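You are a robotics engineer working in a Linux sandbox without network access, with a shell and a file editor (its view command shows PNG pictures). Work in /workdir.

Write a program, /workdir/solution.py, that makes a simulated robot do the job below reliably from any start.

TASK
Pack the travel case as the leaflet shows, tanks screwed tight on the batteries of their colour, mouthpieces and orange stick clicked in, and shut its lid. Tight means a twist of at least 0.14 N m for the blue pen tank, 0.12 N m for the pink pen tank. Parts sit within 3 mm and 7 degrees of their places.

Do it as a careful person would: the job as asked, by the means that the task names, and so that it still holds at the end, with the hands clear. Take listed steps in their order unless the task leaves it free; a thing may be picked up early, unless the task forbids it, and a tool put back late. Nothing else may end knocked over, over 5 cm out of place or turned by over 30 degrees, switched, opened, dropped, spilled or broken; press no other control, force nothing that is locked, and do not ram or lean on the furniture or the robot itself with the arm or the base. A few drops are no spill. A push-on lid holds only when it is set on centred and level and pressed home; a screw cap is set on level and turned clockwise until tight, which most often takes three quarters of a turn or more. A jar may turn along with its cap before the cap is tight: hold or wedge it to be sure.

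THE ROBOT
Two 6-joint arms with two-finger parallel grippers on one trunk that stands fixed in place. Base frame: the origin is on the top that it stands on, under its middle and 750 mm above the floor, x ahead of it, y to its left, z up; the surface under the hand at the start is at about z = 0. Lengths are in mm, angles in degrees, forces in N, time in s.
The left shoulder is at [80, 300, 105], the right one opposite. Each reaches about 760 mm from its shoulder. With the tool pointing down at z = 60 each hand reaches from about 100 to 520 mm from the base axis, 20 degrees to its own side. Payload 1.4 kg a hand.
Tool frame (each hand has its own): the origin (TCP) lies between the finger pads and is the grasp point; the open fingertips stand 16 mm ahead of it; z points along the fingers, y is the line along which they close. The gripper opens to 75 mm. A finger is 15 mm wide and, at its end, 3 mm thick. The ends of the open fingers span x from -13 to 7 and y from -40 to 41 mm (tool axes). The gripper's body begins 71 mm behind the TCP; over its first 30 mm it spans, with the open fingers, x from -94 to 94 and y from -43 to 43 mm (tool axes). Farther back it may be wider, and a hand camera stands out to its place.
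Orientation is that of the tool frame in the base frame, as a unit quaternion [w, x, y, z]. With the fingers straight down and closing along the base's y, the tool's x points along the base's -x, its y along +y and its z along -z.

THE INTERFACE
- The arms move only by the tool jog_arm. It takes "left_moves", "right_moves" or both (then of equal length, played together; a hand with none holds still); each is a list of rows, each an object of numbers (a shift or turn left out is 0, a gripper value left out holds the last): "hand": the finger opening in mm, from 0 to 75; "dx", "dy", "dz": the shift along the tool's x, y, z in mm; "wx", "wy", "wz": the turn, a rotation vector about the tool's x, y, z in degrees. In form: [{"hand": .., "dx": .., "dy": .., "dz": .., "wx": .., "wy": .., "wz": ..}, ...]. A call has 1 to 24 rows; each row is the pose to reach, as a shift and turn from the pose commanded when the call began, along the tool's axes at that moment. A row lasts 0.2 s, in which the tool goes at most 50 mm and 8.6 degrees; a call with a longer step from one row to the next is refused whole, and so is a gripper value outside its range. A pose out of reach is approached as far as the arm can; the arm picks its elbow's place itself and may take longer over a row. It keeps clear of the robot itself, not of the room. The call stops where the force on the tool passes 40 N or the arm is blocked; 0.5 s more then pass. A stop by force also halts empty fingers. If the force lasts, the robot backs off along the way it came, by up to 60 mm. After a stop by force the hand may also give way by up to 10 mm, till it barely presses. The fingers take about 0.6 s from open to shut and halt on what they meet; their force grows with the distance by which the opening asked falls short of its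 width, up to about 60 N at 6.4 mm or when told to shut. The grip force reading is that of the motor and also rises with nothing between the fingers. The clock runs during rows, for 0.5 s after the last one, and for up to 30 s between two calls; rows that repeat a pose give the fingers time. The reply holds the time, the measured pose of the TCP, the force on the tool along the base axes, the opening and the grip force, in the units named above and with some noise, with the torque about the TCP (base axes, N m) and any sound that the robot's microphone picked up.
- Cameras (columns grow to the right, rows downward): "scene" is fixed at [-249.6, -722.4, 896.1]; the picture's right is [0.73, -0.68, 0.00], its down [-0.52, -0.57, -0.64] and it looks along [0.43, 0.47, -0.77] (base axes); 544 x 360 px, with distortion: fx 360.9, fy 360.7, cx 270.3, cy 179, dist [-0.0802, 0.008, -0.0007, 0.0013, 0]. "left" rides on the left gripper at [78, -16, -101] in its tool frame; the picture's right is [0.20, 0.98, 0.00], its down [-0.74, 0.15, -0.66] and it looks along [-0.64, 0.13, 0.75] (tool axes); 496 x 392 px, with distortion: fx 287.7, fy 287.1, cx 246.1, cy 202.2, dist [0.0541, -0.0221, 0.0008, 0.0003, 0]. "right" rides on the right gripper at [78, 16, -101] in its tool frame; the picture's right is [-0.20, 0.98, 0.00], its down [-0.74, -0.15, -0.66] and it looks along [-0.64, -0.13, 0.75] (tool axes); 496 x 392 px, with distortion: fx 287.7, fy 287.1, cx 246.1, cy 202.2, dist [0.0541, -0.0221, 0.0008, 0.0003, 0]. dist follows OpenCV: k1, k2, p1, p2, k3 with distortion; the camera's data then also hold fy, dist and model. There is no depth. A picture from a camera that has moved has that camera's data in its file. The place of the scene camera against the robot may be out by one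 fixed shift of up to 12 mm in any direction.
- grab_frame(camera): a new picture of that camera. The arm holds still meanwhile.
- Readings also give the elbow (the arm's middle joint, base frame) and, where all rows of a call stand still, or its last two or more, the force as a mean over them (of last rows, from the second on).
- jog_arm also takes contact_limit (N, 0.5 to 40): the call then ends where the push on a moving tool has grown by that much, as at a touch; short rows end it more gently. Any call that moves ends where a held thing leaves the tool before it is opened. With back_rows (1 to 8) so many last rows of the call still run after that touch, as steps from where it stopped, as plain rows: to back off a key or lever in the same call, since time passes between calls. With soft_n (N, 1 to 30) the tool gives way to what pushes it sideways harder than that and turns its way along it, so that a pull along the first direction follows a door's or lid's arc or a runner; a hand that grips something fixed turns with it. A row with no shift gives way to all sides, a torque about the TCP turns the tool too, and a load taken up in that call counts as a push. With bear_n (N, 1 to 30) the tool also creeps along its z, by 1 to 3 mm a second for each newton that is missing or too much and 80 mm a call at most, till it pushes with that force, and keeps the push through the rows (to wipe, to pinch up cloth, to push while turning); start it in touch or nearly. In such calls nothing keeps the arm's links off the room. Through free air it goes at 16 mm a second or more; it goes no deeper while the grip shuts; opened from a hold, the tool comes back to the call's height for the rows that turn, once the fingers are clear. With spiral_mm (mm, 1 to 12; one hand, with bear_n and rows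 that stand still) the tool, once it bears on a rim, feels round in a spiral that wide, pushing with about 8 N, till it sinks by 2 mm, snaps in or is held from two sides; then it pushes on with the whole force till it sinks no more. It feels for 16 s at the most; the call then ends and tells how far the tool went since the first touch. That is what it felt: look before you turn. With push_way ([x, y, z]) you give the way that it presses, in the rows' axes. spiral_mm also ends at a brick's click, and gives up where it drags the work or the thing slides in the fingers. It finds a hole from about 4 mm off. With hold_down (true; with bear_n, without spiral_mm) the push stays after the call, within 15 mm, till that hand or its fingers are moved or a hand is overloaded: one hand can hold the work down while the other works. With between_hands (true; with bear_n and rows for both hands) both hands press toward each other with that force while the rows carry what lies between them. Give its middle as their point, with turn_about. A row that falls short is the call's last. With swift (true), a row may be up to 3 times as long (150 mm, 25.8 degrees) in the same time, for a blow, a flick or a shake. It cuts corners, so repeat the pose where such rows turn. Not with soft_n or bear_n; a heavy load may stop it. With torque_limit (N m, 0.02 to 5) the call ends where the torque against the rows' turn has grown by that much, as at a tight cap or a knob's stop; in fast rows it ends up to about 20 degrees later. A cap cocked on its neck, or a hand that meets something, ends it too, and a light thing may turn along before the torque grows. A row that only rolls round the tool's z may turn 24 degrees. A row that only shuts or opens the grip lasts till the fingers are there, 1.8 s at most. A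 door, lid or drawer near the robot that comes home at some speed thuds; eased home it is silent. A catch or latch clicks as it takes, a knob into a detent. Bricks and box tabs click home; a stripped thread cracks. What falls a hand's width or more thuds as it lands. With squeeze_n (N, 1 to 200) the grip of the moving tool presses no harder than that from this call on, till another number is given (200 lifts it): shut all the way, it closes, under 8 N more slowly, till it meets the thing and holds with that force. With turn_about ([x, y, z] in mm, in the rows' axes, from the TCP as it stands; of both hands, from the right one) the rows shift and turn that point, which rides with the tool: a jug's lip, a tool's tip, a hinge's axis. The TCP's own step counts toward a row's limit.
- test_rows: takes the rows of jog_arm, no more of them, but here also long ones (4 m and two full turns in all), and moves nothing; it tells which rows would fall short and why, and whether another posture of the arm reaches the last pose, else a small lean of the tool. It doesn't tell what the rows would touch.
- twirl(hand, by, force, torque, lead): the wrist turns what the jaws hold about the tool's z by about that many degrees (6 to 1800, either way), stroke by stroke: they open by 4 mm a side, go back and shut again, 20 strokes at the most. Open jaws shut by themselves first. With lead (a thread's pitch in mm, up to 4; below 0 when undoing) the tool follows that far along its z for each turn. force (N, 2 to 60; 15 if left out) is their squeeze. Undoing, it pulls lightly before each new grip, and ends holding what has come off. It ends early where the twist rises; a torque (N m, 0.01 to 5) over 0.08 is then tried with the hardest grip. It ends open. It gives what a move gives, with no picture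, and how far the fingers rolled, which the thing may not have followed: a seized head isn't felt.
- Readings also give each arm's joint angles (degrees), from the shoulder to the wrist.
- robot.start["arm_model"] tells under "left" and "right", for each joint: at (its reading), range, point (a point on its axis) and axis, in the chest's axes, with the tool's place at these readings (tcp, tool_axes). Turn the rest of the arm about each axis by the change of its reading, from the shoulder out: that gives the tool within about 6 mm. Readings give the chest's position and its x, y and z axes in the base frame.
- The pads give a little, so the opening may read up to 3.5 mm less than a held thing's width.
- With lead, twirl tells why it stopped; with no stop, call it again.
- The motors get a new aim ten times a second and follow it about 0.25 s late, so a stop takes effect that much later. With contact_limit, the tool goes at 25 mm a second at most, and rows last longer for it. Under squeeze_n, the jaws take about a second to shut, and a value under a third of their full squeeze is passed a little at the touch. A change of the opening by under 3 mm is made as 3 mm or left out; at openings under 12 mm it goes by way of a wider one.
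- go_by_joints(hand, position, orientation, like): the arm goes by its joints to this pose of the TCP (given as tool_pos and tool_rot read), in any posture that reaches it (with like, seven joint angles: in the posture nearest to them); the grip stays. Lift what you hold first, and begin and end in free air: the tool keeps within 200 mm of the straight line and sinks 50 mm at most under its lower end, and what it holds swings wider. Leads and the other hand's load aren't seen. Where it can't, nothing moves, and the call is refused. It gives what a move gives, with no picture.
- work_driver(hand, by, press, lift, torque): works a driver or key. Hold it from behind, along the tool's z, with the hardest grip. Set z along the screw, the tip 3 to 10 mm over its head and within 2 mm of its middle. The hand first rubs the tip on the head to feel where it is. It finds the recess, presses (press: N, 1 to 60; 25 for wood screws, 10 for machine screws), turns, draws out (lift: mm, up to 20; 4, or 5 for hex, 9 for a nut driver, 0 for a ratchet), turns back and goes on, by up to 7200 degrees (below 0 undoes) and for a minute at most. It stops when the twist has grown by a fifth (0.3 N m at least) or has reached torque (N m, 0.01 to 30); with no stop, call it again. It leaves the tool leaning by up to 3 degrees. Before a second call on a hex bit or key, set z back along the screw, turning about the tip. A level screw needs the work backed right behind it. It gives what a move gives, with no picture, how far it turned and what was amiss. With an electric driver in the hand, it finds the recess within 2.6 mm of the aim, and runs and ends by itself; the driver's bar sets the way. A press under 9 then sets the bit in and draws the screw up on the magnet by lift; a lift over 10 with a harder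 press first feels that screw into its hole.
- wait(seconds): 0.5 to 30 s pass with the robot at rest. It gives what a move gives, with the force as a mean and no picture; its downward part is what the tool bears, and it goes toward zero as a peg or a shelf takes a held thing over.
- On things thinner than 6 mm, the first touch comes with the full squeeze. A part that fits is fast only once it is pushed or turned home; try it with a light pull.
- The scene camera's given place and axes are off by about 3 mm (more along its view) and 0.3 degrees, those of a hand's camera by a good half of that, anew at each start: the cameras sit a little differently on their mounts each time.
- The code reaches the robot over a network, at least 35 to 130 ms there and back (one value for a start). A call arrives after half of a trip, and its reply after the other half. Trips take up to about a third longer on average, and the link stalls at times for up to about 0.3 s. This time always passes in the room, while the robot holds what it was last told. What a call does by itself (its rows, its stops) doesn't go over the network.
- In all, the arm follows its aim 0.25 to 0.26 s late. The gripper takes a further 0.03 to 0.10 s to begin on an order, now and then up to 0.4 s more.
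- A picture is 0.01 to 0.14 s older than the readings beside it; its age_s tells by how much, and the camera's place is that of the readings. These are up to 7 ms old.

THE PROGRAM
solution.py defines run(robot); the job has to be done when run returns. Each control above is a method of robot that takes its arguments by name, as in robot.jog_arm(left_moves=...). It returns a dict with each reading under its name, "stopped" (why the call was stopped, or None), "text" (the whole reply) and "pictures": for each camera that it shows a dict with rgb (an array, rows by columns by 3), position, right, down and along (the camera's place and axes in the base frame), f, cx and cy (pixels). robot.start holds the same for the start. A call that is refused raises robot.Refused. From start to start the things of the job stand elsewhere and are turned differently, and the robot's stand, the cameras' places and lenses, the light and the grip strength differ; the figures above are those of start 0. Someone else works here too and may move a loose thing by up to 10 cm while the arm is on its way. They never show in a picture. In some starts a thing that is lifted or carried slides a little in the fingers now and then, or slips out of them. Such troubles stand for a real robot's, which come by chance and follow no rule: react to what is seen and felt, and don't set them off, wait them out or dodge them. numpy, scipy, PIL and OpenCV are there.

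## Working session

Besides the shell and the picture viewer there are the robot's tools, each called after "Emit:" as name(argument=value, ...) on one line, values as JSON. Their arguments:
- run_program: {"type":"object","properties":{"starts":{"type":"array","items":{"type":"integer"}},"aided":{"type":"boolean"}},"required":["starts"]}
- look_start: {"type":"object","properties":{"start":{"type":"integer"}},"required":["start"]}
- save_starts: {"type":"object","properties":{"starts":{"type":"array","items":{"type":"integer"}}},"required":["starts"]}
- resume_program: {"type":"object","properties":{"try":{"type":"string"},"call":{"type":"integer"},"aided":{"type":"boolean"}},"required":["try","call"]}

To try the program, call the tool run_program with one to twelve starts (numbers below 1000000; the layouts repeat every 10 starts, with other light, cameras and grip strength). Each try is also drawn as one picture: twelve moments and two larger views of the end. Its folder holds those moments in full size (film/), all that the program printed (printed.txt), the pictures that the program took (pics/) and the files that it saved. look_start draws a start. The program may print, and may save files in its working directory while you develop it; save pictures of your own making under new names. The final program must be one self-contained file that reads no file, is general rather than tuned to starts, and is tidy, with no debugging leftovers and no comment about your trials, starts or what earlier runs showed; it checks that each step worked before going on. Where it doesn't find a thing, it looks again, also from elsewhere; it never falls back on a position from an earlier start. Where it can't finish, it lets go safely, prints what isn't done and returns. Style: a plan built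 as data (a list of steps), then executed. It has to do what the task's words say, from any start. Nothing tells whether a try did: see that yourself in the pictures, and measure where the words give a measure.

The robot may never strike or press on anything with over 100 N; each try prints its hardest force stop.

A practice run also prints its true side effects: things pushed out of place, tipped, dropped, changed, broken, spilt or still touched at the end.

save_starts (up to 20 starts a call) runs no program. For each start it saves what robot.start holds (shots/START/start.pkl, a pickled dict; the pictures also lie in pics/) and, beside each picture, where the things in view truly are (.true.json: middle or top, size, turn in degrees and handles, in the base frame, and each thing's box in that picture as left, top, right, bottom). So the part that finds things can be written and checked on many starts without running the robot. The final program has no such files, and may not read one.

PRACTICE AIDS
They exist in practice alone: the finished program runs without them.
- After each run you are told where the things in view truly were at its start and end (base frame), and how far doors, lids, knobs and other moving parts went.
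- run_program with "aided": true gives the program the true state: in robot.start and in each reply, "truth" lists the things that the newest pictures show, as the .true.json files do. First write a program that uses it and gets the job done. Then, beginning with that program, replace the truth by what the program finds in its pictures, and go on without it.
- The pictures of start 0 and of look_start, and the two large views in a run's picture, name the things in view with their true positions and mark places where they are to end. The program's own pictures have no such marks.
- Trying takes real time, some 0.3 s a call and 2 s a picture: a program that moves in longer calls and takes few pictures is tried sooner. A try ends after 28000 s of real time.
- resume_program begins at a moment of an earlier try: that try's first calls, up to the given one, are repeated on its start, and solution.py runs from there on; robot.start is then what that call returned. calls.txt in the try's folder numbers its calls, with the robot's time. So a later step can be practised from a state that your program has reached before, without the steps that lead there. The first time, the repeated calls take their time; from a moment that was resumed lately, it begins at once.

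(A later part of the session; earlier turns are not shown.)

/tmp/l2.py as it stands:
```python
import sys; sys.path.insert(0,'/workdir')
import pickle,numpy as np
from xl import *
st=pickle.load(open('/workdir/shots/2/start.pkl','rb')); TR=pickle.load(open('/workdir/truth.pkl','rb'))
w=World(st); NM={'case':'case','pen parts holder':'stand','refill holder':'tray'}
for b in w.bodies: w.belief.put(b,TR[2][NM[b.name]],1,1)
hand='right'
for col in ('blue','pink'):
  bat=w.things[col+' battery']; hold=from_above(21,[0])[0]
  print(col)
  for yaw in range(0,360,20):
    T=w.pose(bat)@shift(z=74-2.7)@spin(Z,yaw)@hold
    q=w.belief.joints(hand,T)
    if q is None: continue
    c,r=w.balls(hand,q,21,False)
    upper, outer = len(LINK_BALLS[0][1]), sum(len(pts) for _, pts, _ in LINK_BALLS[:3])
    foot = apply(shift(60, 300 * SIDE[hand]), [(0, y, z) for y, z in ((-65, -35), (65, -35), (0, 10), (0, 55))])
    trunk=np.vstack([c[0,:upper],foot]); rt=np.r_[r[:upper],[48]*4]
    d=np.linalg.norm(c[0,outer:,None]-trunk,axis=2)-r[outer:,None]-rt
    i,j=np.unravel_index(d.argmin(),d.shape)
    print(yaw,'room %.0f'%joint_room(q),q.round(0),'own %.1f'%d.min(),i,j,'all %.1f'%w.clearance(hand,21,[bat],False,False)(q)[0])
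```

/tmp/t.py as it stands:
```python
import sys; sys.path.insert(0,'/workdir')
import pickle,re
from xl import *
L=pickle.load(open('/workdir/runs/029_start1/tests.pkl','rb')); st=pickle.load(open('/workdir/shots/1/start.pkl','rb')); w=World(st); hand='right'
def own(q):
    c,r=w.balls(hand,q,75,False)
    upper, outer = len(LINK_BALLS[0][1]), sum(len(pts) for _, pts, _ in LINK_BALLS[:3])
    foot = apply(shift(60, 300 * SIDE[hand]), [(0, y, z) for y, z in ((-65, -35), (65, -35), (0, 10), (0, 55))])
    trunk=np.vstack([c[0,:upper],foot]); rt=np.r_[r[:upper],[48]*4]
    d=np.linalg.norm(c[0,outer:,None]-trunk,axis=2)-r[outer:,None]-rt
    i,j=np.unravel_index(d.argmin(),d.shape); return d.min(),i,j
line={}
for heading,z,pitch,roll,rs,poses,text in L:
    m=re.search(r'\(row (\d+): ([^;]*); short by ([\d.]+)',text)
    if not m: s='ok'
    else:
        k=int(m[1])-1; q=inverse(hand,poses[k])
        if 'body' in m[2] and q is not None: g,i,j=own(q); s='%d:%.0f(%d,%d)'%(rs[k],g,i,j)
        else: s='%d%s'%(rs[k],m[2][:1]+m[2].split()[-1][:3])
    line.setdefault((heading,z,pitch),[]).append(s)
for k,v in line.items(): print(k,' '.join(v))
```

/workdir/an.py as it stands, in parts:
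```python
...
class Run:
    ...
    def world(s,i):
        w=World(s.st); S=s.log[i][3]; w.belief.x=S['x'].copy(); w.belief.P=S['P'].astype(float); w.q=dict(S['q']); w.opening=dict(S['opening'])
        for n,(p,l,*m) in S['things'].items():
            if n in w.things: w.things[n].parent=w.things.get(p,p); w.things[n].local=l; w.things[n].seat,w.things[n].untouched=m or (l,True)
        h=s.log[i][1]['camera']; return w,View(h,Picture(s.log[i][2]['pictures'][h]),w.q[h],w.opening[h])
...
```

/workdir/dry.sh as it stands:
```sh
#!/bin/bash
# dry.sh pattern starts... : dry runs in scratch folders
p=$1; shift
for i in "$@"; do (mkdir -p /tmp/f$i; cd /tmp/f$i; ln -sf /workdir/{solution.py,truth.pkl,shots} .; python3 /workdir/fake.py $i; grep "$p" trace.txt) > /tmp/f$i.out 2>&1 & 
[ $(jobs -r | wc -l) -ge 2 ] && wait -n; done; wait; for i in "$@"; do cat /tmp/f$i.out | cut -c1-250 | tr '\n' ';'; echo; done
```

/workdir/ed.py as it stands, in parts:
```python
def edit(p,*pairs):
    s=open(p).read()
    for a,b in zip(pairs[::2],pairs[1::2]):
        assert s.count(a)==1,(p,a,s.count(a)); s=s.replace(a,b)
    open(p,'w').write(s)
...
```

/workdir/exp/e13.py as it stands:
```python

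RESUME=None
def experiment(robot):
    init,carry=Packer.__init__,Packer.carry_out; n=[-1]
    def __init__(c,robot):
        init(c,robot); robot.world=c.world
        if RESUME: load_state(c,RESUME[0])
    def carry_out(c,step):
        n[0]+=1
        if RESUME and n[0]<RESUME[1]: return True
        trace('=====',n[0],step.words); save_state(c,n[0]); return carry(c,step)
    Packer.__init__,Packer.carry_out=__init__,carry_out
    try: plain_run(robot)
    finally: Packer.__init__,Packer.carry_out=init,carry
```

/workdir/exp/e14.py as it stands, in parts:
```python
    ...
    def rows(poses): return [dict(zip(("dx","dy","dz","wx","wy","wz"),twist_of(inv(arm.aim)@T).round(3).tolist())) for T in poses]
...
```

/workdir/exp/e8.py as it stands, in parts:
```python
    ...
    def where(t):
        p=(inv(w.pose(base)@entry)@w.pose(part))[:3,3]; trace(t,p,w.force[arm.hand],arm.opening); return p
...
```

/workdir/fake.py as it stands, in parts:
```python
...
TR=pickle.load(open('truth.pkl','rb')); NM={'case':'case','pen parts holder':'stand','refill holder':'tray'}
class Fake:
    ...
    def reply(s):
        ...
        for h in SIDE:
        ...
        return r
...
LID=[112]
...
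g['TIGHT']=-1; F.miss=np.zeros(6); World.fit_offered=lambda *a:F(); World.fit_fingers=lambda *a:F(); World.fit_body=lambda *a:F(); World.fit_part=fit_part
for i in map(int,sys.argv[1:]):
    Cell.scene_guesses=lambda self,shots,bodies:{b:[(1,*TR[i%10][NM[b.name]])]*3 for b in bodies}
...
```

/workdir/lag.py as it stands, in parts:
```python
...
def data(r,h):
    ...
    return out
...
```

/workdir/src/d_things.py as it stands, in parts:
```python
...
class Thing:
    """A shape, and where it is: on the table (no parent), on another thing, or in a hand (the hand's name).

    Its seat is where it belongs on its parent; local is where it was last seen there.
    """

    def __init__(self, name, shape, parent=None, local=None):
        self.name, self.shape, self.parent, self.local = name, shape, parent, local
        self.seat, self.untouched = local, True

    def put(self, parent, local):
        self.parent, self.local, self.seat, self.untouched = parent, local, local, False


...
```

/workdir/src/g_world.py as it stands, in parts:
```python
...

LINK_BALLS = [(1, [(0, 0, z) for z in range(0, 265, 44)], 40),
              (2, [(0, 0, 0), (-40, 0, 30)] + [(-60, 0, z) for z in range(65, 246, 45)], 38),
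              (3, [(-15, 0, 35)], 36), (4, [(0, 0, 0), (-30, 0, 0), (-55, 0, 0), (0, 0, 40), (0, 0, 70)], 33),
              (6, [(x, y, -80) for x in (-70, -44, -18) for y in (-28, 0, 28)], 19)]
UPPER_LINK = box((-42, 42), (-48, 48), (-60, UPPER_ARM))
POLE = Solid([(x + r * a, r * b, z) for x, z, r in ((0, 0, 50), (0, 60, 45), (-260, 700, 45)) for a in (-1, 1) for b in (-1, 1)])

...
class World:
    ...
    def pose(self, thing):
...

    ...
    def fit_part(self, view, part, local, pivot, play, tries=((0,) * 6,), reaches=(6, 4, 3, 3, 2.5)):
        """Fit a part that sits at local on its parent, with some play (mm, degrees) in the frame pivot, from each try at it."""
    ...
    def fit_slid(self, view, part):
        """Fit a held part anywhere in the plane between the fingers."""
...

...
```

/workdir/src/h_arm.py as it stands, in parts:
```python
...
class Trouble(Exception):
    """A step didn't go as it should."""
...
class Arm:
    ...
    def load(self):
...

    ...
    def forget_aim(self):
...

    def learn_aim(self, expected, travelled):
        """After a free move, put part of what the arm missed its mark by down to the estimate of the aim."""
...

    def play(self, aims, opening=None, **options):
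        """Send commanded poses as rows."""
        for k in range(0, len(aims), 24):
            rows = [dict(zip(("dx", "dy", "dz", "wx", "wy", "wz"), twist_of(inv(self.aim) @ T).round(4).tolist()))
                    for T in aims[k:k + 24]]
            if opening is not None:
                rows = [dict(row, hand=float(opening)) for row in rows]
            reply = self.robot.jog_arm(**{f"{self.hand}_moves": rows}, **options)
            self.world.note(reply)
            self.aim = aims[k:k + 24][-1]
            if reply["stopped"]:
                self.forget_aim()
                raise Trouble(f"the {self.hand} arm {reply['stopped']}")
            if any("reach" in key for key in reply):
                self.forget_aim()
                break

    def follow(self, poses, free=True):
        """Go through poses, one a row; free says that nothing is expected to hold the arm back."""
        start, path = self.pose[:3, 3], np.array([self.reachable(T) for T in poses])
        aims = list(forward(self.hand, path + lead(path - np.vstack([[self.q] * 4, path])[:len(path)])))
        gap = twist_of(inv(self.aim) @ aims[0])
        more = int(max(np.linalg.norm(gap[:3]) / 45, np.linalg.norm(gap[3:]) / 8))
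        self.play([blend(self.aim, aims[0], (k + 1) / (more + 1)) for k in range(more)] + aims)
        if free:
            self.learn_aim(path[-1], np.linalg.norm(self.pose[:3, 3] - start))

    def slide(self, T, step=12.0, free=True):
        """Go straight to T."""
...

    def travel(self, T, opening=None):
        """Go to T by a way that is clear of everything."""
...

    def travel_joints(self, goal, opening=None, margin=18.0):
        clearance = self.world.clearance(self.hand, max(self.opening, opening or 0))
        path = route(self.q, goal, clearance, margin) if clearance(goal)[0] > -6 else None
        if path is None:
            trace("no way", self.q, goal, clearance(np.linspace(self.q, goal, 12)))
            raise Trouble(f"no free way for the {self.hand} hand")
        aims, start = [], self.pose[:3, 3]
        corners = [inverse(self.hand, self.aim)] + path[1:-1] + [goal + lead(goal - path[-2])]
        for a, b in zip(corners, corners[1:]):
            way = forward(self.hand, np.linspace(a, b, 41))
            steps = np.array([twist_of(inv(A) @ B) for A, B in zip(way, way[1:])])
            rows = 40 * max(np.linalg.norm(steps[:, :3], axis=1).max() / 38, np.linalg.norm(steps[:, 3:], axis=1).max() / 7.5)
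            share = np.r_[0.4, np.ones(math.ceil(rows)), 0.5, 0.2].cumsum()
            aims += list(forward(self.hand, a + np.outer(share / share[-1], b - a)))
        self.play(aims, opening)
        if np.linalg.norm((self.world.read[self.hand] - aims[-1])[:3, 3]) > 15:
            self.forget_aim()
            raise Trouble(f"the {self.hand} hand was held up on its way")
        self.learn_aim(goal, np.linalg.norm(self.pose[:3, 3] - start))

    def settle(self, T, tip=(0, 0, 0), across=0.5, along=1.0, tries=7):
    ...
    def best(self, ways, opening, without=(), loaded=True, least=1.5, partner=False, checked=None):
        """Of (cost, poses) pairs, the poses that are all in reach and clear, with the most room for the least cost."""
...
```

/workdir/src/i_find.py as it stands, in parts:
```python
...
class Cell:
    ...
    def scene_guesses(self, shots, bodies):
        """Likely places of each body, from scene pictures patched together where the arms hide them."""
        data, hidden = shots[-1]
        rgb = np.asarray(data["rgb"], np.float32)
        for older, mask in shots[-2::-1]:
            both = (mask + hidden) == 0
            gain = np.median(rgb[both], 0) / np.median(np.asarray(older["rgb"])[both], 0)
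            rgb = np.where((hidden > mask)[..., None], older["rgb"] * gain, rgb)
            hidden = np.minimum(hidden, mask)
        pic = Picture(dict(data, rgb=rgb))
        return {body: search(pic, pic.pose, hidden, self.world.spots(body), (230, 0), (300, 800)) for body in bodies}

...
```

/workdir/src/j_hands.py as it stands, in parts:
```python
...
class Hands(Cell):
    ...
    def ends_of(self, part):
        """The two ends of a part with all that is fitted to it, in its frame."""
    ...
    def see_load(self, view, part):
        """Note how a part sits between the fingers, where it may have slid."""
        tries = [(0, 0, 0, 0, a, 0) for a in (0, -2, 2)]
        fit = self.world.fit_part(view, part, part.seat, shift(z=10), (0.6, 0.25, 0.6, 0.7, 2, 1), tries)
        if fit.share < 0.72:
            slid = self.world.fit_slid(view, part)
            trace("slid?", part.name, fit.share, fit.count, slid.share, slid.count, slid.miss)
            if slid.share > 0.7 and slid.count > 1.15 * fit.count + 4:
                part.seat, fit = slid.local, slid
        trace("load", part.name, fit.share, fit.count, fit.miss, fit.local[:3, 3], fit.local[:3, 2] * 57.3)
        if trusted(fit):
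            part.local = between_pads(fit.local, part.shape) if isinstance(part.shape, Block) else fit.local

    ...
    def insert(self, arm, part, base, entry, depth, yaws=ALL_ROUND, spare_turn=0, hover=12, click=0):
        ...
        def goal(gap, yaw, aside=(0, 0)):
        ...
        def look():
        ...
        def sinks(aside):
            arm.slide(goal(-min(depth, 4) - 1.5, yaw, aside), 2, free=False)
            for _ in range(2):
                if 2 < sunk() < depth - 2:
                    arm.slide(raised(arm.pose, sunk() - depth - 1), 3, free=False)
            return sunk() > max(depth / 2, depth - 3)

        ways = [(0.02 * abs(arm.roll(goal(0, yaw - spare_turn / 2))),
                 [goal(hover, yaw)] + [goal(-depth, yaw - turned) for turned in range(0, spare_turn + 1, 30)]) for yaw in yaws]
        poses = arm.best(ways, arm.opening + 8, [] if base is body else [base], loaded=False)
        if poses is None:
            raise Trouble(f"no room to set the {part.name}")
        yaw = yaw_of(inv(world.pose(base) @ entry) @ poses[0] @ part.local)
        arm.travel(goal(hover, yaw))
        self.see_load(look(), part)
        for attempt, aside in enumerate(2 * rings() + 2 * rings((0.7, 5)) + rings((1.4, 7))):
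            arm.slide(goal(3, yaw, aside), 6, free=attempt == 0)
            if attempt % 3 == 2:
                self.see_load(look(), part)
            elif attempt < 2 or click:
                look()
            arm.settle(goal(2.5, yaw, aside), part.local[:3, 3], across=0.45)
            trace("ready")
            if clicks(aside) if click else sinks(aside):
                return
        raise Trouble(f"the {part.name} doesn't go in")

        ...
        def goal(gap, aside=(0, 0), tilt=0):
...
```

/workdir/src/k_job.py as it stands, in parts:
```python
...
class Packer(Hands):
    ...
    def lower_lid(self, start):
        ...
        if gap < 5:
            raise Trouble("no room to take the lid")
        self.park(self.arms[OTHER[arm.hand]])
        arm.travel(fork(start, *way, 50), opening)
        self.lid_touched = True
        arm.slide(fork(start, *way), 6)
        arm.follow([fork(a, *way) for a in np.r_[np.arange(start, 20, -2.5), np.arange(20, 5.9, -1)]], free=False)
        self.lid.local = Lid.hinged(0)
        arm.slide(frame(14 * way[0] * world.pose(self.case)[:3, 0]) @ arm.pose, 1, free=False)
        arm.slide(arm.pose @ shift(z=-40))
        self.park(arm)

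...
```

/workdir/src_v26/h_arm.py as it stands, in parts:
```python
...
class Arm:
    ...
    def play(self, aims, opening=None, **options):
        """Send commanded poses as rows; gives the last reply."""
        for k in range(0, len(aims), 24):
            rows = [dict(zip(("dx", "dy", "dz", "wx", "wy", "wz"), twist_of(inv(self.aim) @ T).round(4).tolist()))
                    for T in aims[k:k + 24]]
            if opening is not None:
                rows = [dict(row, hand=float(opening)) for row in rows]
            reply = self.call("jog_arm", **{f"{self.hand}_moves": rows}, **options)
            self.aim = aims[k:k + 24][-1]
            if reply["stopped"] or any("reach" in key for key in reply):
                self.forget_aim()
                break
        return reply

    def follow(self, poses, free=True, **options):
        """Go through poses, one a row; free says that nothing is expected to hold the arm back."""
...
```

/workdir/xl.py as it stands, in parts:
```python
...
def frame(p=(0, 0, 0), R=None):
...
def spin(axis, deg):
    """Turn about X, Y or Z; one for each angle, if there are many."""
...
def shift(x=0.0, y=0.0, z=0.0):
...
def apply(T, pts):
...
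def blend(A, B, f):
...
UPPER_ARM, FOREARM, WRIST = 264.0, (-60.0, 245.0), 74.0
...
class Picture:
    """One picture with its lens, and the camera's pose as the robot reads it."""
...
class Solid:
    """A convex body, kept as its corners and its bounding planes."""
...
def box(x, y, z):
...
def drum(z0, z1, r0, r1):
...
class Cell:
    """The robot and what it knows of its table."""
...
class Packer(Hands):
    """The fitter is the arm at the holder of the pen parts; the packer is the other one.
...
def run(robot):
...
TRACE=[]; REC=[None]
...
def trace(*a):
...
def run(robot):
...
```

View /tmp/a.png

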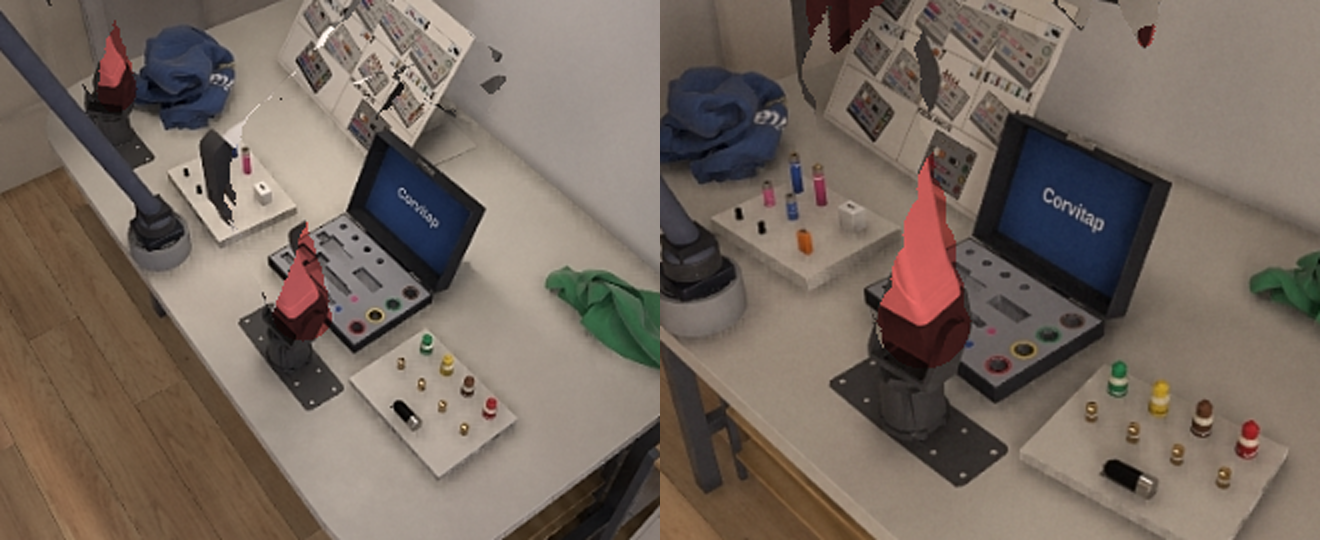

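```bash
cd /workdir && cat ed.py && python3 - <<'E'
from ed import edit
edit('src/i_find.py','''        data, hidden = shots[-1]
        rgb = np.asarray(data["rgb"], np.float32)
        for older, mask in shots[-2::-1]:
            both = (mask + hidden) == 0
            gain = np.median(rgb[both], 0) / np.median(np.asarray(older["rgb"])[both], 0)
            rgb = np.where((hidden > mask)[..., None], older["rgb"] * gain, rgb)
            hidden = np.minimum(hidden, mask)
        pic = Picture(dict(data, rgb=rgb))
''','''        rgb = np.array([data["rgb"] for data, _ in shots], np.float32)
        free = np.array([cv2.distanceTransform((mask == 0).astype(np.uint8), cv2.DIST_L2, 3) for _, mask in shots])
        levels = np.median(rgb[:, free.min(0) > 0], 1)
        rgb *= (levels[0] / levels)[:, None, None]
        pic = Picture(dict(shots[0][0], rgb=np.take_along_axis(rgb, np.minimum(free, 40).argmax(0)[None, ..., None], 0)[0]))
        hidden = (free.max(0) == 0).astype(np.float32)
''')
edit('src/g_world.py','''LINK_BALLS = [(1, [(0, 0, z) for z in range(0, 265, 44)], 40),
''','''LINK_BALLS = [(1, [(0, 0, 0)], 49), (1, [(0, 0, 44)], 45), (1, [(0, 0, z) for z in range(88, 221, 44)], 36), (1, [(0, 0, 264)], 42),
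''')
edit('src/g_world.py','''UPPER_LINK = box((-42, 42), (-48, 48), (-60, UPPER_ARM))
''','''UPPER_LINK = Solid(np.vstack([apply(spin(X, 90), drum(-33, 33, 30, 30).corners), drum(200, UPPER_ARM, 30, 30).corners]))
''')
edit('src/g_world.py','''upper, outer = len(LINK_BALLS[0][1]), sum(len(pts) for _, pts, _ in LINK_BALLS[:3])''','''upper, outer = (sum(len(pts) for k, pts, _ in LINK_BALLS if k <= last) for last in (1, 3))''')
# held things: a small gain has to show twice
edit('src/j_hands.py','''        """Note how a part sits between the fingers, where it may have slid."""
        tries = [(0, 0, 0, 0, a, 0) for a in (0, -2, 2)]
        fit = self.world.fit_part(view, part, part.seat, shift(z=10), (0.6, 0.25, 0.6, 0.7, 2, 1), tries)
        if fit.share < 0.72:
            slid = self.world.fit_slid(view, part)
            trace("slid?", part.name, fit.share, fit.count, slid.share, slid.count, slid.miss)
            if slid.share > 0.7 and slid.count > 1.15 * fit.count + 4:
                part.seat, fit = slid.local, slid
''','''        """Note how a part sits between the fingers; that it has slid is believed once it is plain or has been seen twice."""
        tries, hunch, part.hunch = [(0, 0, 0, 0, a, 0) for a in (0, -2, 2)], part.hunch, None
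        fit = self.world.fit_part(view, part, part.seat, shift(z=10), (0.6, 0.25, 0.6, 0.7, 2, 1), tries)
        if fit.share < 0.72:
            slid = self.world.fit_slid(view, part)
            trace("slid?", part.name, fit.share, fit.count, slid.share, slid.count, slid.miss)
            if slid.share > 0.7 and slid.count > 1.15 * fit.count + 4:
                ends = self.ends_of(part)
                again = hunch is not None and np.abs(apply(hunch, ends) - apply(slid.local, ends)).max() < 2
                if not again and slid.count < fit.count + 25:
                    part.hunch = slid.local
                    return
                trace("slid!")
                part.seat, fit = slid.local, slid
''')
edit('src/d_things.py','''    Its seat is where it belongs on its parent; local is where it was last seen there.
''','''    Its seat is where it belongs on its parent; local is where it was last seen there; a hunch is a place not yet borne out.
''')
edit('src/d_things.py','''        self.seat, self.untouched = local, True

    def put(self, parent, local):
        self.parent, self.local, self.seat, self.untouched = parent, local, local, False''','''        self.seat, self.hunch, self.untouched = local, None, True

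    def put(self, parent, local):
        self.parent, self.local, self.seat, self.hunch, self.untouched = parent, local, local, None, False''')
edit('src/j_hands.py','''                 [goal(hover, yaw)] + [goal(-depth, yaw - turned) for turned in range(0, spare_turn + 1, 30)]) for yaw in yaws]
        poses = arm.best(ways, arm.opening + 8, [] if base is body else [base], loaded=False)
''','''                 [goal(hover, yaw)] + [goal(-0.6 * depth, yaw - turned) for turned in range(0, spare_turn + 1, 30)] + [goal(-depth, yaw)])
                for yaw in yaws]
        poses = arm.best(ways, arm.opening + 8, [] if base is body else [base], loaded=False, checked=-1)
''')
edit('src/j_hands.py','''        arm.travel(goal(hover, yaw))
        self.see_load(look(), part)
''','''        arm.travel(goal(hover, yaw))
        self.see_load(look(), part)
        if part.hunch is not None:
            arm.slide(goal(hover, yaw, (8, 8)))
            self.see_load(look(), part)
''')
edit('src/h_arm.py','''            if reply["stopped"]:
                self.forget_aim()
                raise Trouble(f"the {self.hand} arm {reply['stopped']}")
            if any("reach" in key for key in reply):
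                self.forget_aim()
                break
''','''            if reply["stopped"] or any("reach" in key for key in reply):
                self.forget_aim()
                if reply["stopped"] and (self.load or "held thing" not in reply["stopped"]):
                    raise Trouble(f"the {self.hand} arm {reply['stopped']}")
                break
''')
edit('src/k_job.py','''        arm.slide(frame(14 * way[0] * world.pose(self.case)[:3, 0]) @ arm.pose, 1, free=False)
''','''        out = frame(14 * way[0] * world.pose(self.case)[:3, 0]) @ arm.pose
        for _ in range(2):
            arm.slide(out, 1, free=False)
''')
E
./mk.sh exp/e13.py; python3 evscene.py 28;  sed -i 's/upper, outer = len(LINK_BALLS\[0\]\[1\]), sum(len(pts) for _, pts, _ in LINK_BALLS\[:3\])/upper, outer = (sum(len(pts) for k, pts, _ in LINK_BALLS if k <= last) for last in (1, 3))/' /tmp/t.py /tmp/l2.py; python3 /tmp/t.py | head -6; python3 /tmp/l2.py | grep " 2[468]0 \|^2[468]0\|^300"
```

```text
def edit(p,*pairs):
    s=open(p).read()
    for a,b in zip(pairs[::2],pairs[1::2]):
        assert s.count(a)==1,(p,a,s.count(a)); s=s.replace(a,b)
    open(p,'w').write(s)
def between(p,a,b,new):
    s=open(p).read(); i=s.index(a); j=s.index(b,i+1) if b else len(s); open(p,'w').write(s[:i]+new+s[j:])
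40 case 0 0.41/0.28 | stand 0 0.43/0.17 | tray 0 0.47/0.09
41 case 0 0.35/0.27 | stand 0 0.44/0.19 | tray 0 0.27/0.12
42 case 0 0.48/0.34 | stand 0 0.42/0.15 | tray 0 0.49/0.12
43 case 0 0.31/0.22 | stand 0 0.37/0.21 | tray 0 0.45/0.11
44 case 0 0.42/0.31 | stand 0 0.47/0.18 | tray 0 0.51/0.08
45 case 0 0.48/0.35 | stand 0 0.54/0.17 | tray 0 0.44/0.09
46 case 0 0.39/0.30 | stand 0 0.45/0.19 | tray 0 0.47/0.10
47 case 0 0.45/0.31 | stand 0 0.55/0.22 | tray 0 0.43/0.07
48 case 0 0.32/0.23 | stand 0 0.38/0.18 | tray 0 0.47/0.10
49 case 0 0.33/0.23 | stand 0 0.32/0.27 | tray 0 0.44/0.13
(-15, 30, 0) 124:-6(51,0) 124:-1(51,0) 116:2(51,0) 112:-3(14,1) 148:-3(14,0) 156:-7(14,0) 156:-4(14,0) 124:-9(14,0) 80:-5(14,1) 96:-1(50,0) 112:-1(50,0) 124:-1(50,0) 128:-2(50,0)
(-15, 55, 0) 124:-9(51,0) 124:-4(51,0) 116:-0(51,0) 108:-1(14,1) 140:-2(14,1) 148:-8(14,1) 144:-7(14,1) 108:-12(14,1) 80:-2(50,0) 96:-4(50,0) 112:-4(50,0) 124:-4(50,0) 124:-9(50,0)
(-15, 90, 0) 112:-7(43,0) 108:-8(43,0) 104:-5(37,0) 96:-2(37,0) 96:-6(14,2) 108:-10(14,2) 108:-7(14,2) ok 80:-3(36,0) 96:-2(36,0) 104:-5(36,0) 112:-5(42,0) 112:-7(42,0)
(-15, 130, 5) 100:-6(21,0) 100:-6(19,0) 96:-7(19,0) 92:-3(19,0) 80:-3(19,0) 72:-7(14,3) ok ok 76:-6(18,0) 88:-6(18,0) 100:-3(18,0) 100:-6(18,0) 100:-6(20,0)
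(-15, 60, -12) 108:-9(51,0) 108:-5(43,0) 100:-4(43,0) 88:-3(43,0) 104:-4(14,1) 112:-9(14,1) 112:-6(14,1) 72:-8(14,1) 72:-2(42,0) 88:-3(42,0) 100:-4(42,0) 108:-5(42,0) 108:-9(50,0)
(-15, 60, 20) 144:-4(51,0) 144:1(51,0) 136:3(51,0) 144:-3(14,0) 160:-18(14,0) 160:-32(14,0) 160:-28(14,0) 156:-12(14,0) 100:-9(14,1) 120:1(50,0) 136:3(50,0) 144:1(50,0) 148:0(50,0)
240 room 10 [-11. -24. 126.  78.  90.  12.] own 26.1 14 2 all 26.1
260 room 10 [ -6. -24. 126.  78.  90.  -3.] own 9.2 14 2 all 9.2
280 room 10 [ -1. -24. 126.  78.  90. -17.] own 12.1 14 2 all 12.1
300 room 9 [  4. -26. 127.  79.  90. -32.] own 32.7 14 2 all 26.7
240 room 9 [  6. -26. 127.  79.  90.  30.] own 38.3 26 0 all 26.7
260 room 10 [ 11. -24. 127.  78.  90.  15.] own 29.9 14 2 all 27.5
280 room 10 [ 17. -24. 126.  78.  90.   0.] own 10.4 14 2 all 10.4
300 room 10 [ 22. -24. 127.  78.  90. -15.] own 9.2 14 2 all 9.2
```

```bash
cd /workdir && python3 - <<'E'
from ed import edit
edit('src/g_world.py','[(1, [(0, 0, 0)], 49), (1, [(0, 0, 44)], 45), (1, [(0, 0, z) for z in range(88, 221, 44)], 36)','[(1, [(0, 0, 0)], 47), (1, [(0, 0, 44)], 43), (1, [(0, 0, z) for z in range(88, 221, 44)], 36)')
edit('src/h_arm.py','''        """Send commanded poses as rows."""''','''        """Send commanded poses as rows; tells whether the robot took them all."""''',
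'''                    raise Trouble(f"the {self.hand} arm {reply['stopped']}")
                break
''','''                    raise Trouble(f"the {self.hand} arm {reply['stopped']}")
                return False
        return True
''',
'''        self.play([blend(self.aim, aims[0], (k + 1) / (more + 1)) for k in range(more)] + aims)
        if free:
''','''        if self.play([blend(self.aim, aims[0], (k + 1) / (more + 1)) for k in range(more)] + aims) and free:
''',
'''        self.play(aims, opening)
        if np.linalg.norm((self.world.read[self.hand] - aims[-1])[:3, 3]) > 15:
            self.forget_aim()
            raise Trouble(f"the {self.hand} hand was held up on its way")
        self.learn_aim(goal, np.linalg.norm(self.pose[:3, 3] - start))
''','''        if self.play(aims, opening):
            self.learn_aim(goal, np.linalg.norm(self.pose[:3, 3] - start))
        if np.linalg.norm((self.world.read[self.hand] - aims[-1])[:3, 3]) > 15:
            self.forget_aim()
            raise Trouble(f"the {self.hand} hand was held up on its way")
''')
s=open('fake.py').read()
i=s.index("for i in map(int,sys.argv[1:]):")
s=s[:i]+'''def layout(spec):
    "a start number, or A<offset>_<seed> / B<offset>_<seed>"
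    if spec[0] not in 'AB': return int(spec),TR[int(spec)%10]
    off,seed=map(int,spec[1:].split('_')); u=np.random.default_rng(seed).uniform
    L={'stand':(u(150,190),u(38,48),u(-102,-78)),'case':(u(195,225),u(-245,-195),u(-98,-82)),'tray':(u(160,225),u(-505,-478),u(-110,-70))}
    return (0,{k:(x,y+off,a) for k,(x,y,a) in L.items()}) if spec[0]=='A' else (2,{k:(400-x,off-y,a+180) for k,(x,y,a) in L.items()})
for spec in sys.argv[1:]:
    i,L=layout(spec)
    if spec[0] in 'AB': Packer.carry_out=(lambda co:lambda c,step:(step.action(c,*step.arguments),True)[1])(Packer.carry_out); print({k:[round(a) for a in v] for k,v in L.items()})
    Cell.scene_guesses=lambda self,shots,bodies:{b:[(1,*L[NM[b.name]])]*3 for b in bodies}
    f=Fake(i); t=time.time(); del TRACE[:]; LID[0]=112; run(f); print(spec,[l.split('=====')[1] for l in TRACE if '=====' in l][-1],'calls',f.n,'cpu %.0f'%(time.time()-t))
'''
open('fake.py','w').write(s)
E
./mk.sh exp/e13.py; for i in 0 2 7; do python3 -c "
import pickle;s=pickle.load(open('shots/$i/start.pkl','rb'));print(s['left_tool_pos'],s['right_tool_pos'])"; done; time ./dry.sh " again" 0 1 2 3 4 5 6 7 8 9 | cut -c1-200
```

```text
[399.5, 296.3, 116.4] [83.6, -648.8, 121.9]
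[397.4, 296.0, 113.2] [399.0, -296.0, 120.0]
[398.6, 296.3, 115.2] [397.6, -296.2, 122.2]
The case is packed and shut.;0  22 shut the lid calls 573 cpu 24;
The case is packed and shut.;1  22 shut the lid calls 589 cpu 25;
The case is packed and shut.;2  22 shut the lid calls 597 cpu 18;
The case is packed and shut.;3  22 shut the lid calls 568 cpu 28;
The case is packed and shut.;4  22 shut the lid calls 597 cpu 25;
The case is packed and shut.;5  22 shut the lid calls 590 cpu 28;
The case is packed and shut.;6  22 shut the lid calls 584 cpu 29;
The case is packed and shut.;7  22 shut the lid calls 604 cpu 21;
The case is packed and shut.;8  22 shut the lid calls 593 cpu 27;
The case is packed and shut.;9  22 shut the lid calls 597 cpu 27;
real	2m10.112s
user	4m6.682s
sys	0m6.119s
```

```bash
cd /workdir && time ./dry.sh " again" A0_{1..12} B-200_{13..18} B-300_{19..24} A100_{25..28} A200_{29..31} B-100_{32..35} B-400_{36..37} | sed 's/Traceback.*//; s/line [0-9]*, in//g' | cut -c1-330
```

```text
{'stand': [170, 48, -99], 'case': [223, -229, -91], 'tray': [214, -494, -88]};The case is packed and shut.;A0_1  22 shut the lid calls 604 cpu 24;
{'stand': [160, 41, -82], 'case': [198, -215, -86], 'tray': [172, -504, -99]};The case is packed and shut.;A0_2  22 shut the lid calls 578 cpu 29;
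{'stand': [153, 40, -83], 'case': [212, -240, -91], 'tray': [191, -501, -81]};The case is packed and shut.;A0_3  22 shut the lid calls 579 cpu 24;
{'stand': [188, 43, -79], 'case': [197, -215, -92], 'tray': [212, -500, -75]};|  experiment |  run |  carry_out | File "/workdir/fake.py",  <lambda> |  pack_upright |  set_upright |  insert sol.Trouble: no room to set the red refill;A0_4 ',n[0],step.words); save_state(c,n[0]); return carry(c,step);                               
{'stand': [182, 46, -90], 'case': [204, -242, -92], 'tray': [187, -504, -108]};The case is packed and shut.;A0_5  22 shut the lid calls 596 cpu 25;
{'stand': [172, 41, -93], 'case': [206, -196, -88], 'tray': [204, -496, -83]};The case is packed and shut.;A0_6  22 shut the lid calls 580 cpu 27;
{'stand': [175, 47, -83], 'case': [202, -230, -84], 'tray': [160, -483, -78]};The case is packed and shut.;A0_7  22 shut the lid calls 564 cpu 26;
{'stand': [163, 48, -94], 'case': [219, -202, -92], 'tray': [188, -495, -106]};The case is packed and shut.;A0_8  22 shut the lid calls 585 cpu 24;
{'stand': [185, 41, -88], 'case': [218, -209, -83], 'tray': [216, -480, -109]};The case is packed and shut.;A0_9  22 shut the lid calls 589 cpu 24;
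{'stand': [188, 40, -82], 'case': [199, -219, -96], 'tray': [205, -482, -93]};|  experiment |  run |  carry_out | File "/workdir/fake.py",  <lambda> |  pack_upright |  set_upright |  insert sol.Trouble: no room to set the red refill;A0_10 ',n[0],step.words); save_state(c,n[0]); return carry(c,step);                              
{'stand': [155, 43, -88], 'case': [196, -238, -83], 'tray': [165, -501, -72]};The case is packed and shut.;A0_11  22 shut the lid calls 594 cpu 24;
{'stand': [160, 47, -97], 'case': [200, -228, -94], 'tray': [204, -502, -74]};|  experiment |  run |  carry_out | File "/workdir/fake.py",  <lambda> |  pack_upright |  set_upright |  insert sol.Trouble: no room to set the red refill;A0_12 ',n[0],step.words); save_state(c,n[0]); return carry(c,step);                              
{'stand': [215, -247, 97], 'case': [197, 41, 97], 'tray': [200, 305, 106]};n |  experiment |  run |  carry_out | File "/workdir/fake.py",  <lambda> |  pack_upright |  set_upright |  take sol.Trouble: no room to take the brown refill;B-200_13 ',n[0],step.words); save_state(c,n[0]); return carry(c,step);                           
{'stand': [217, -242, 95], 'case': [179, 13, 91], 'tray': [190, 286, 89]};n |  experiment |  run |  carry_out | File "/workdir/fake.py",  <lambda> |  pack_upright |  set_upright |  take sol.Trouble: no room to take the brown refill;B-200_14 ',n[0],step.words); save_state(c,n[0]); return carry(c,step);                            
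{'stand': [222, -246, 86], 'case': [204, 16, 84], 'tray': [193, 296, 88]};The case is packed and shut.;B-200_15  22 shut the lid calls 606 cpu 17;
{'stand': [227, -242, 80], 'case': [195, 14, 82], 'tray': [183, 282, 72]};n |  experiment |  run |  carry_out | File "/workdir/fake.py",  <lambda> |  pack_upright |  set_upright |  take sol.Trouble: no room to take the yellow refill;B-200_16 ',n[0],step.words); save_state(c,n[0]); return carry(c,step);                           
{'stand': [216, -240, 91], 'case': [194, 34, 88], 'tray': [212, 288, 99]};The case is packed and shut.;B-200_17  22 shut the lid calls 611 cpu 18;
{'stand': [234, -245, 85], 'case': [203, -3, 91], 'tray': [198, 289, 89]};The case is packed and shut.;B-200_18  22 shut the lid calls 616 cpu 17;
{'stand': [233, -347, 85], 'case': [203, -71, 93], 'tray': [189, 190, 82]};|  experiment |  run |  carry_out | File "/workdir/fake.py",  <lambda> |  pack_upright |  set_upright |  insert sol.Trouble: no room to set the coil 2;B-300_19 ',n[0],step.words); save_state(c,n[0]); return carry(c,step);                                  
{'stand': [239, -343, 81], 'case': [189, -75, 83], 'tray': [234, 178, 98]};experiment |  run |  carry_out | File "/workdir/fake.py",  <lambda> |  shut_lid | File "/workdir/fake.py",  lower |  lower_lid sol.Trouble: no room to take the lid;B-300_20 ',n[0],step.words); save_state(c,n[0]); return carry(c,step);                     
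{'stand': [219, -344, 95], 'case': [202, -87, 98], 'tray': [212, 202, 108]};|  experiment |  run |  carry_out | File "/workdir/fake.py",  <lambda> |  pack_upright |  set_upright |  insert sol.Trouble: no room to set the coil 2;B-300_21 ',n[0],step.words); save_state(c,n[0]); return carry(c,step);                                 
{'stand': [235, -340, 80], 'case': [185, -78, 98], 'tray': [185, 182, 72]};|  experiment |  run |  carry_out | File "/workdir/fake.py",  <lambda> |  pack_upright |  set_upright |  insert sol.Trouble: no room to set the coil 2;B-300_22 ',n[0],step.words); save_state(c,n[0]); return carry(c,step);                                  
{'stand': [222, -344, 81], 'case': [202, -88, 96], 'tray': [227, 199, 99]};|  experiment |  run |  carry_out | File "/workdir/fake.py",  <lambda> |  pack_upright |  set_upright |  insert sol.Trouble: no room to set the coil 2;B-300_23 ',n[0],step.words); save_state(c,n[0]); return carry(c,step);                                  
{'stand': [237, -342, 92], 'case': [190, -83, 91], 'tray': [183, 203, 100]};|  experiment |  run |  carry_out | File "/workdir/fake.py",  <lambda> |  pack_upright |  set_upright |  insert sol.Trouble: no room to set the coil 2;B-300_24 ',n[0],step.words); save_state(c,n[0]); return carry(c,step);                                 
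{'stand': [156, 138, -97], 'case': [206, -145, -95], 'tray': [224, -384, -105]}; run |  experiment |  run |  carry_out | File "/workdir/fake.py",  <lambda> |  click_mouthpiece |  take sol.Trouble: no room to take the blue mouthpiece;A100_25 ',n[0],step.words); save_state(c,n[0]); return carry(c,step);                            
{'stand': [170, 140, -100], 'case': [216, -104, -89], 'tray': [201, -400, -88]}; run |  experiment |  run |  carry_out | File "/workdir/fake.py",  <lambda> |  pack_lying |  take sol.Trouble: no room to take the car plug;A100_26 ',n[0],step.words); save_state(c,n[0]); return carry(c,step);                                         
{'stand': [178, 141, -99], 'case': [205, -98, -85], 'tray': [161, -400, -98]}; run |  experiment |  run |  carry_out | File "/workdir/fake.py",  <lambda> |  pack_lying |  take sol.Trouble: no room to take the car plug;A100_27 ',n[0],step.words); save_state(c,n[0]); return carry(c,step);                                           
{'stand': [184, 147, -84], 'case': [196, -142, -93], 'tray': [217, -379, -89]}; run |  experiment |  run |  carry_out | File "/workdir/fake.py",  <lambda> |  pack_lying |  take sol.Trouble: no room to take the car plug;A100_28 ',n[0],step.words); save_state(c,n[0]); return carry(c,step);                                          
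{'stand': [152, 243, -90], 'case': [203, -39, -98], 'tray': [186, -295, -109]}; run |  experiment |  run |  carry_out | File "/workdir/fake.py",  <lambda> |  start_tank |  take sol.Trouble: no room to take the blue tank;A200_29 ',n[0],step.words); save_state(c,n[0]); return carry(c,step);                                         
{'stand': [159, 242, -100], 'case': [213, -6, -84], 'tray': [181, -302, -94]}; run |  experiment |  run |  carry_out | File "/workdir/fake.py",  <lambda> |  click_mouthpiece |  take sol.Trouble: no room to take the blue mouthpiece;A200_30 ',n[0],step.words); save_state(c,n[0]); return carry(c,step);                              
{'stand': [186, 239, -86], 'case': [209, -11, -97], 'tray': [163, -300, -71]}; run |  experiment |  run |  carry_out | File "/workdir/fake.py",  <lambda> |  click_mouthpiece |  take sol.Trouble: no room to take the blue mouthpiece;A200_31 ',n[0],step.words); save_state(c,n[0]); return carry(c,step);                              
{'stand': [244, -144, 87], 'case': [195, 111, 98], 'tray': [177, 387, 103]};n |  experiment |  run |  carry_out | File "/workdir/fake.py",  <lambda> |  pack_upright |  set_upright |  take sol.Trouble: no room to take the green refill;B-100_32 ',n[0],step.words); save_state(c,n[0]); return carry(c,step);                          
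{'stand': [232, -144, 100], 'case': [197, 116, 88], 'tray': [191, 390, 78]};n |  experiment |  run |  carry_out | File "/workdir/fake.py",  <lambda> |  pack_upright |  set_upright |  take sol.Trouble: no room to take the green refill;B-100_33 ',n[0],step.words); save_state(c,n[0]); return carry(c,step);                          
{'stand': [250, -147, 84], 'case': [185, 121, 95], 'tray': [183, 381, 91]};n |  experiment |  run |  carry_out | File "/workdir/fake.py",  <lambda> |  pack_upright |  set_upright |  take sol.Trouble: no room to take the green refill;B-100_34 ',n[0],step.words); save_state(c,n[0]); return carry(c,step);                           
{'stand': [236, -143, 100], 'case': [177, 140, 82], 'tray': [211, 380, 102]};experiment |  run |  carry_out | File "/workdir/fake.py",  <lambda> |  shut_lid | File "/workdir/fake.py",  lower |  lower_lid sol.Trouble: no room to take the lid;B-100_35 ',n[0],step.words); save_state(c,n[0]); return carry(c,step);                   
{'stand': [243, -442, 99], 'case': [193, -189, 90], 'tray': [205, 81, 80]}; run |  experiment |  run |  carry_out | File "/workdir/fake.py",  <lambda> |  pack_lying |  lean_for sol.Trouble: the left hand can't reach into the case;B-400_36 ',n[0],step.words); save_state(c,n[0]); return carry(c,step);                              
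{'stand': [222, -445, 80], 'case': [184, -171, 89], 'tray': [176, 103, 77]}; run |  experiment |  run |  carry_out | File "/workdir/fake.py",  <lambda> |  pack_lying |  lean_for sol.Trouble: the left hand can't reach into the case;B-400_37 ',n[0],step.words); save_state(c,n[0]); return carry(c,step);                             
real	5m54.899s
user	11m17.393s
sys	0m18.794s
```

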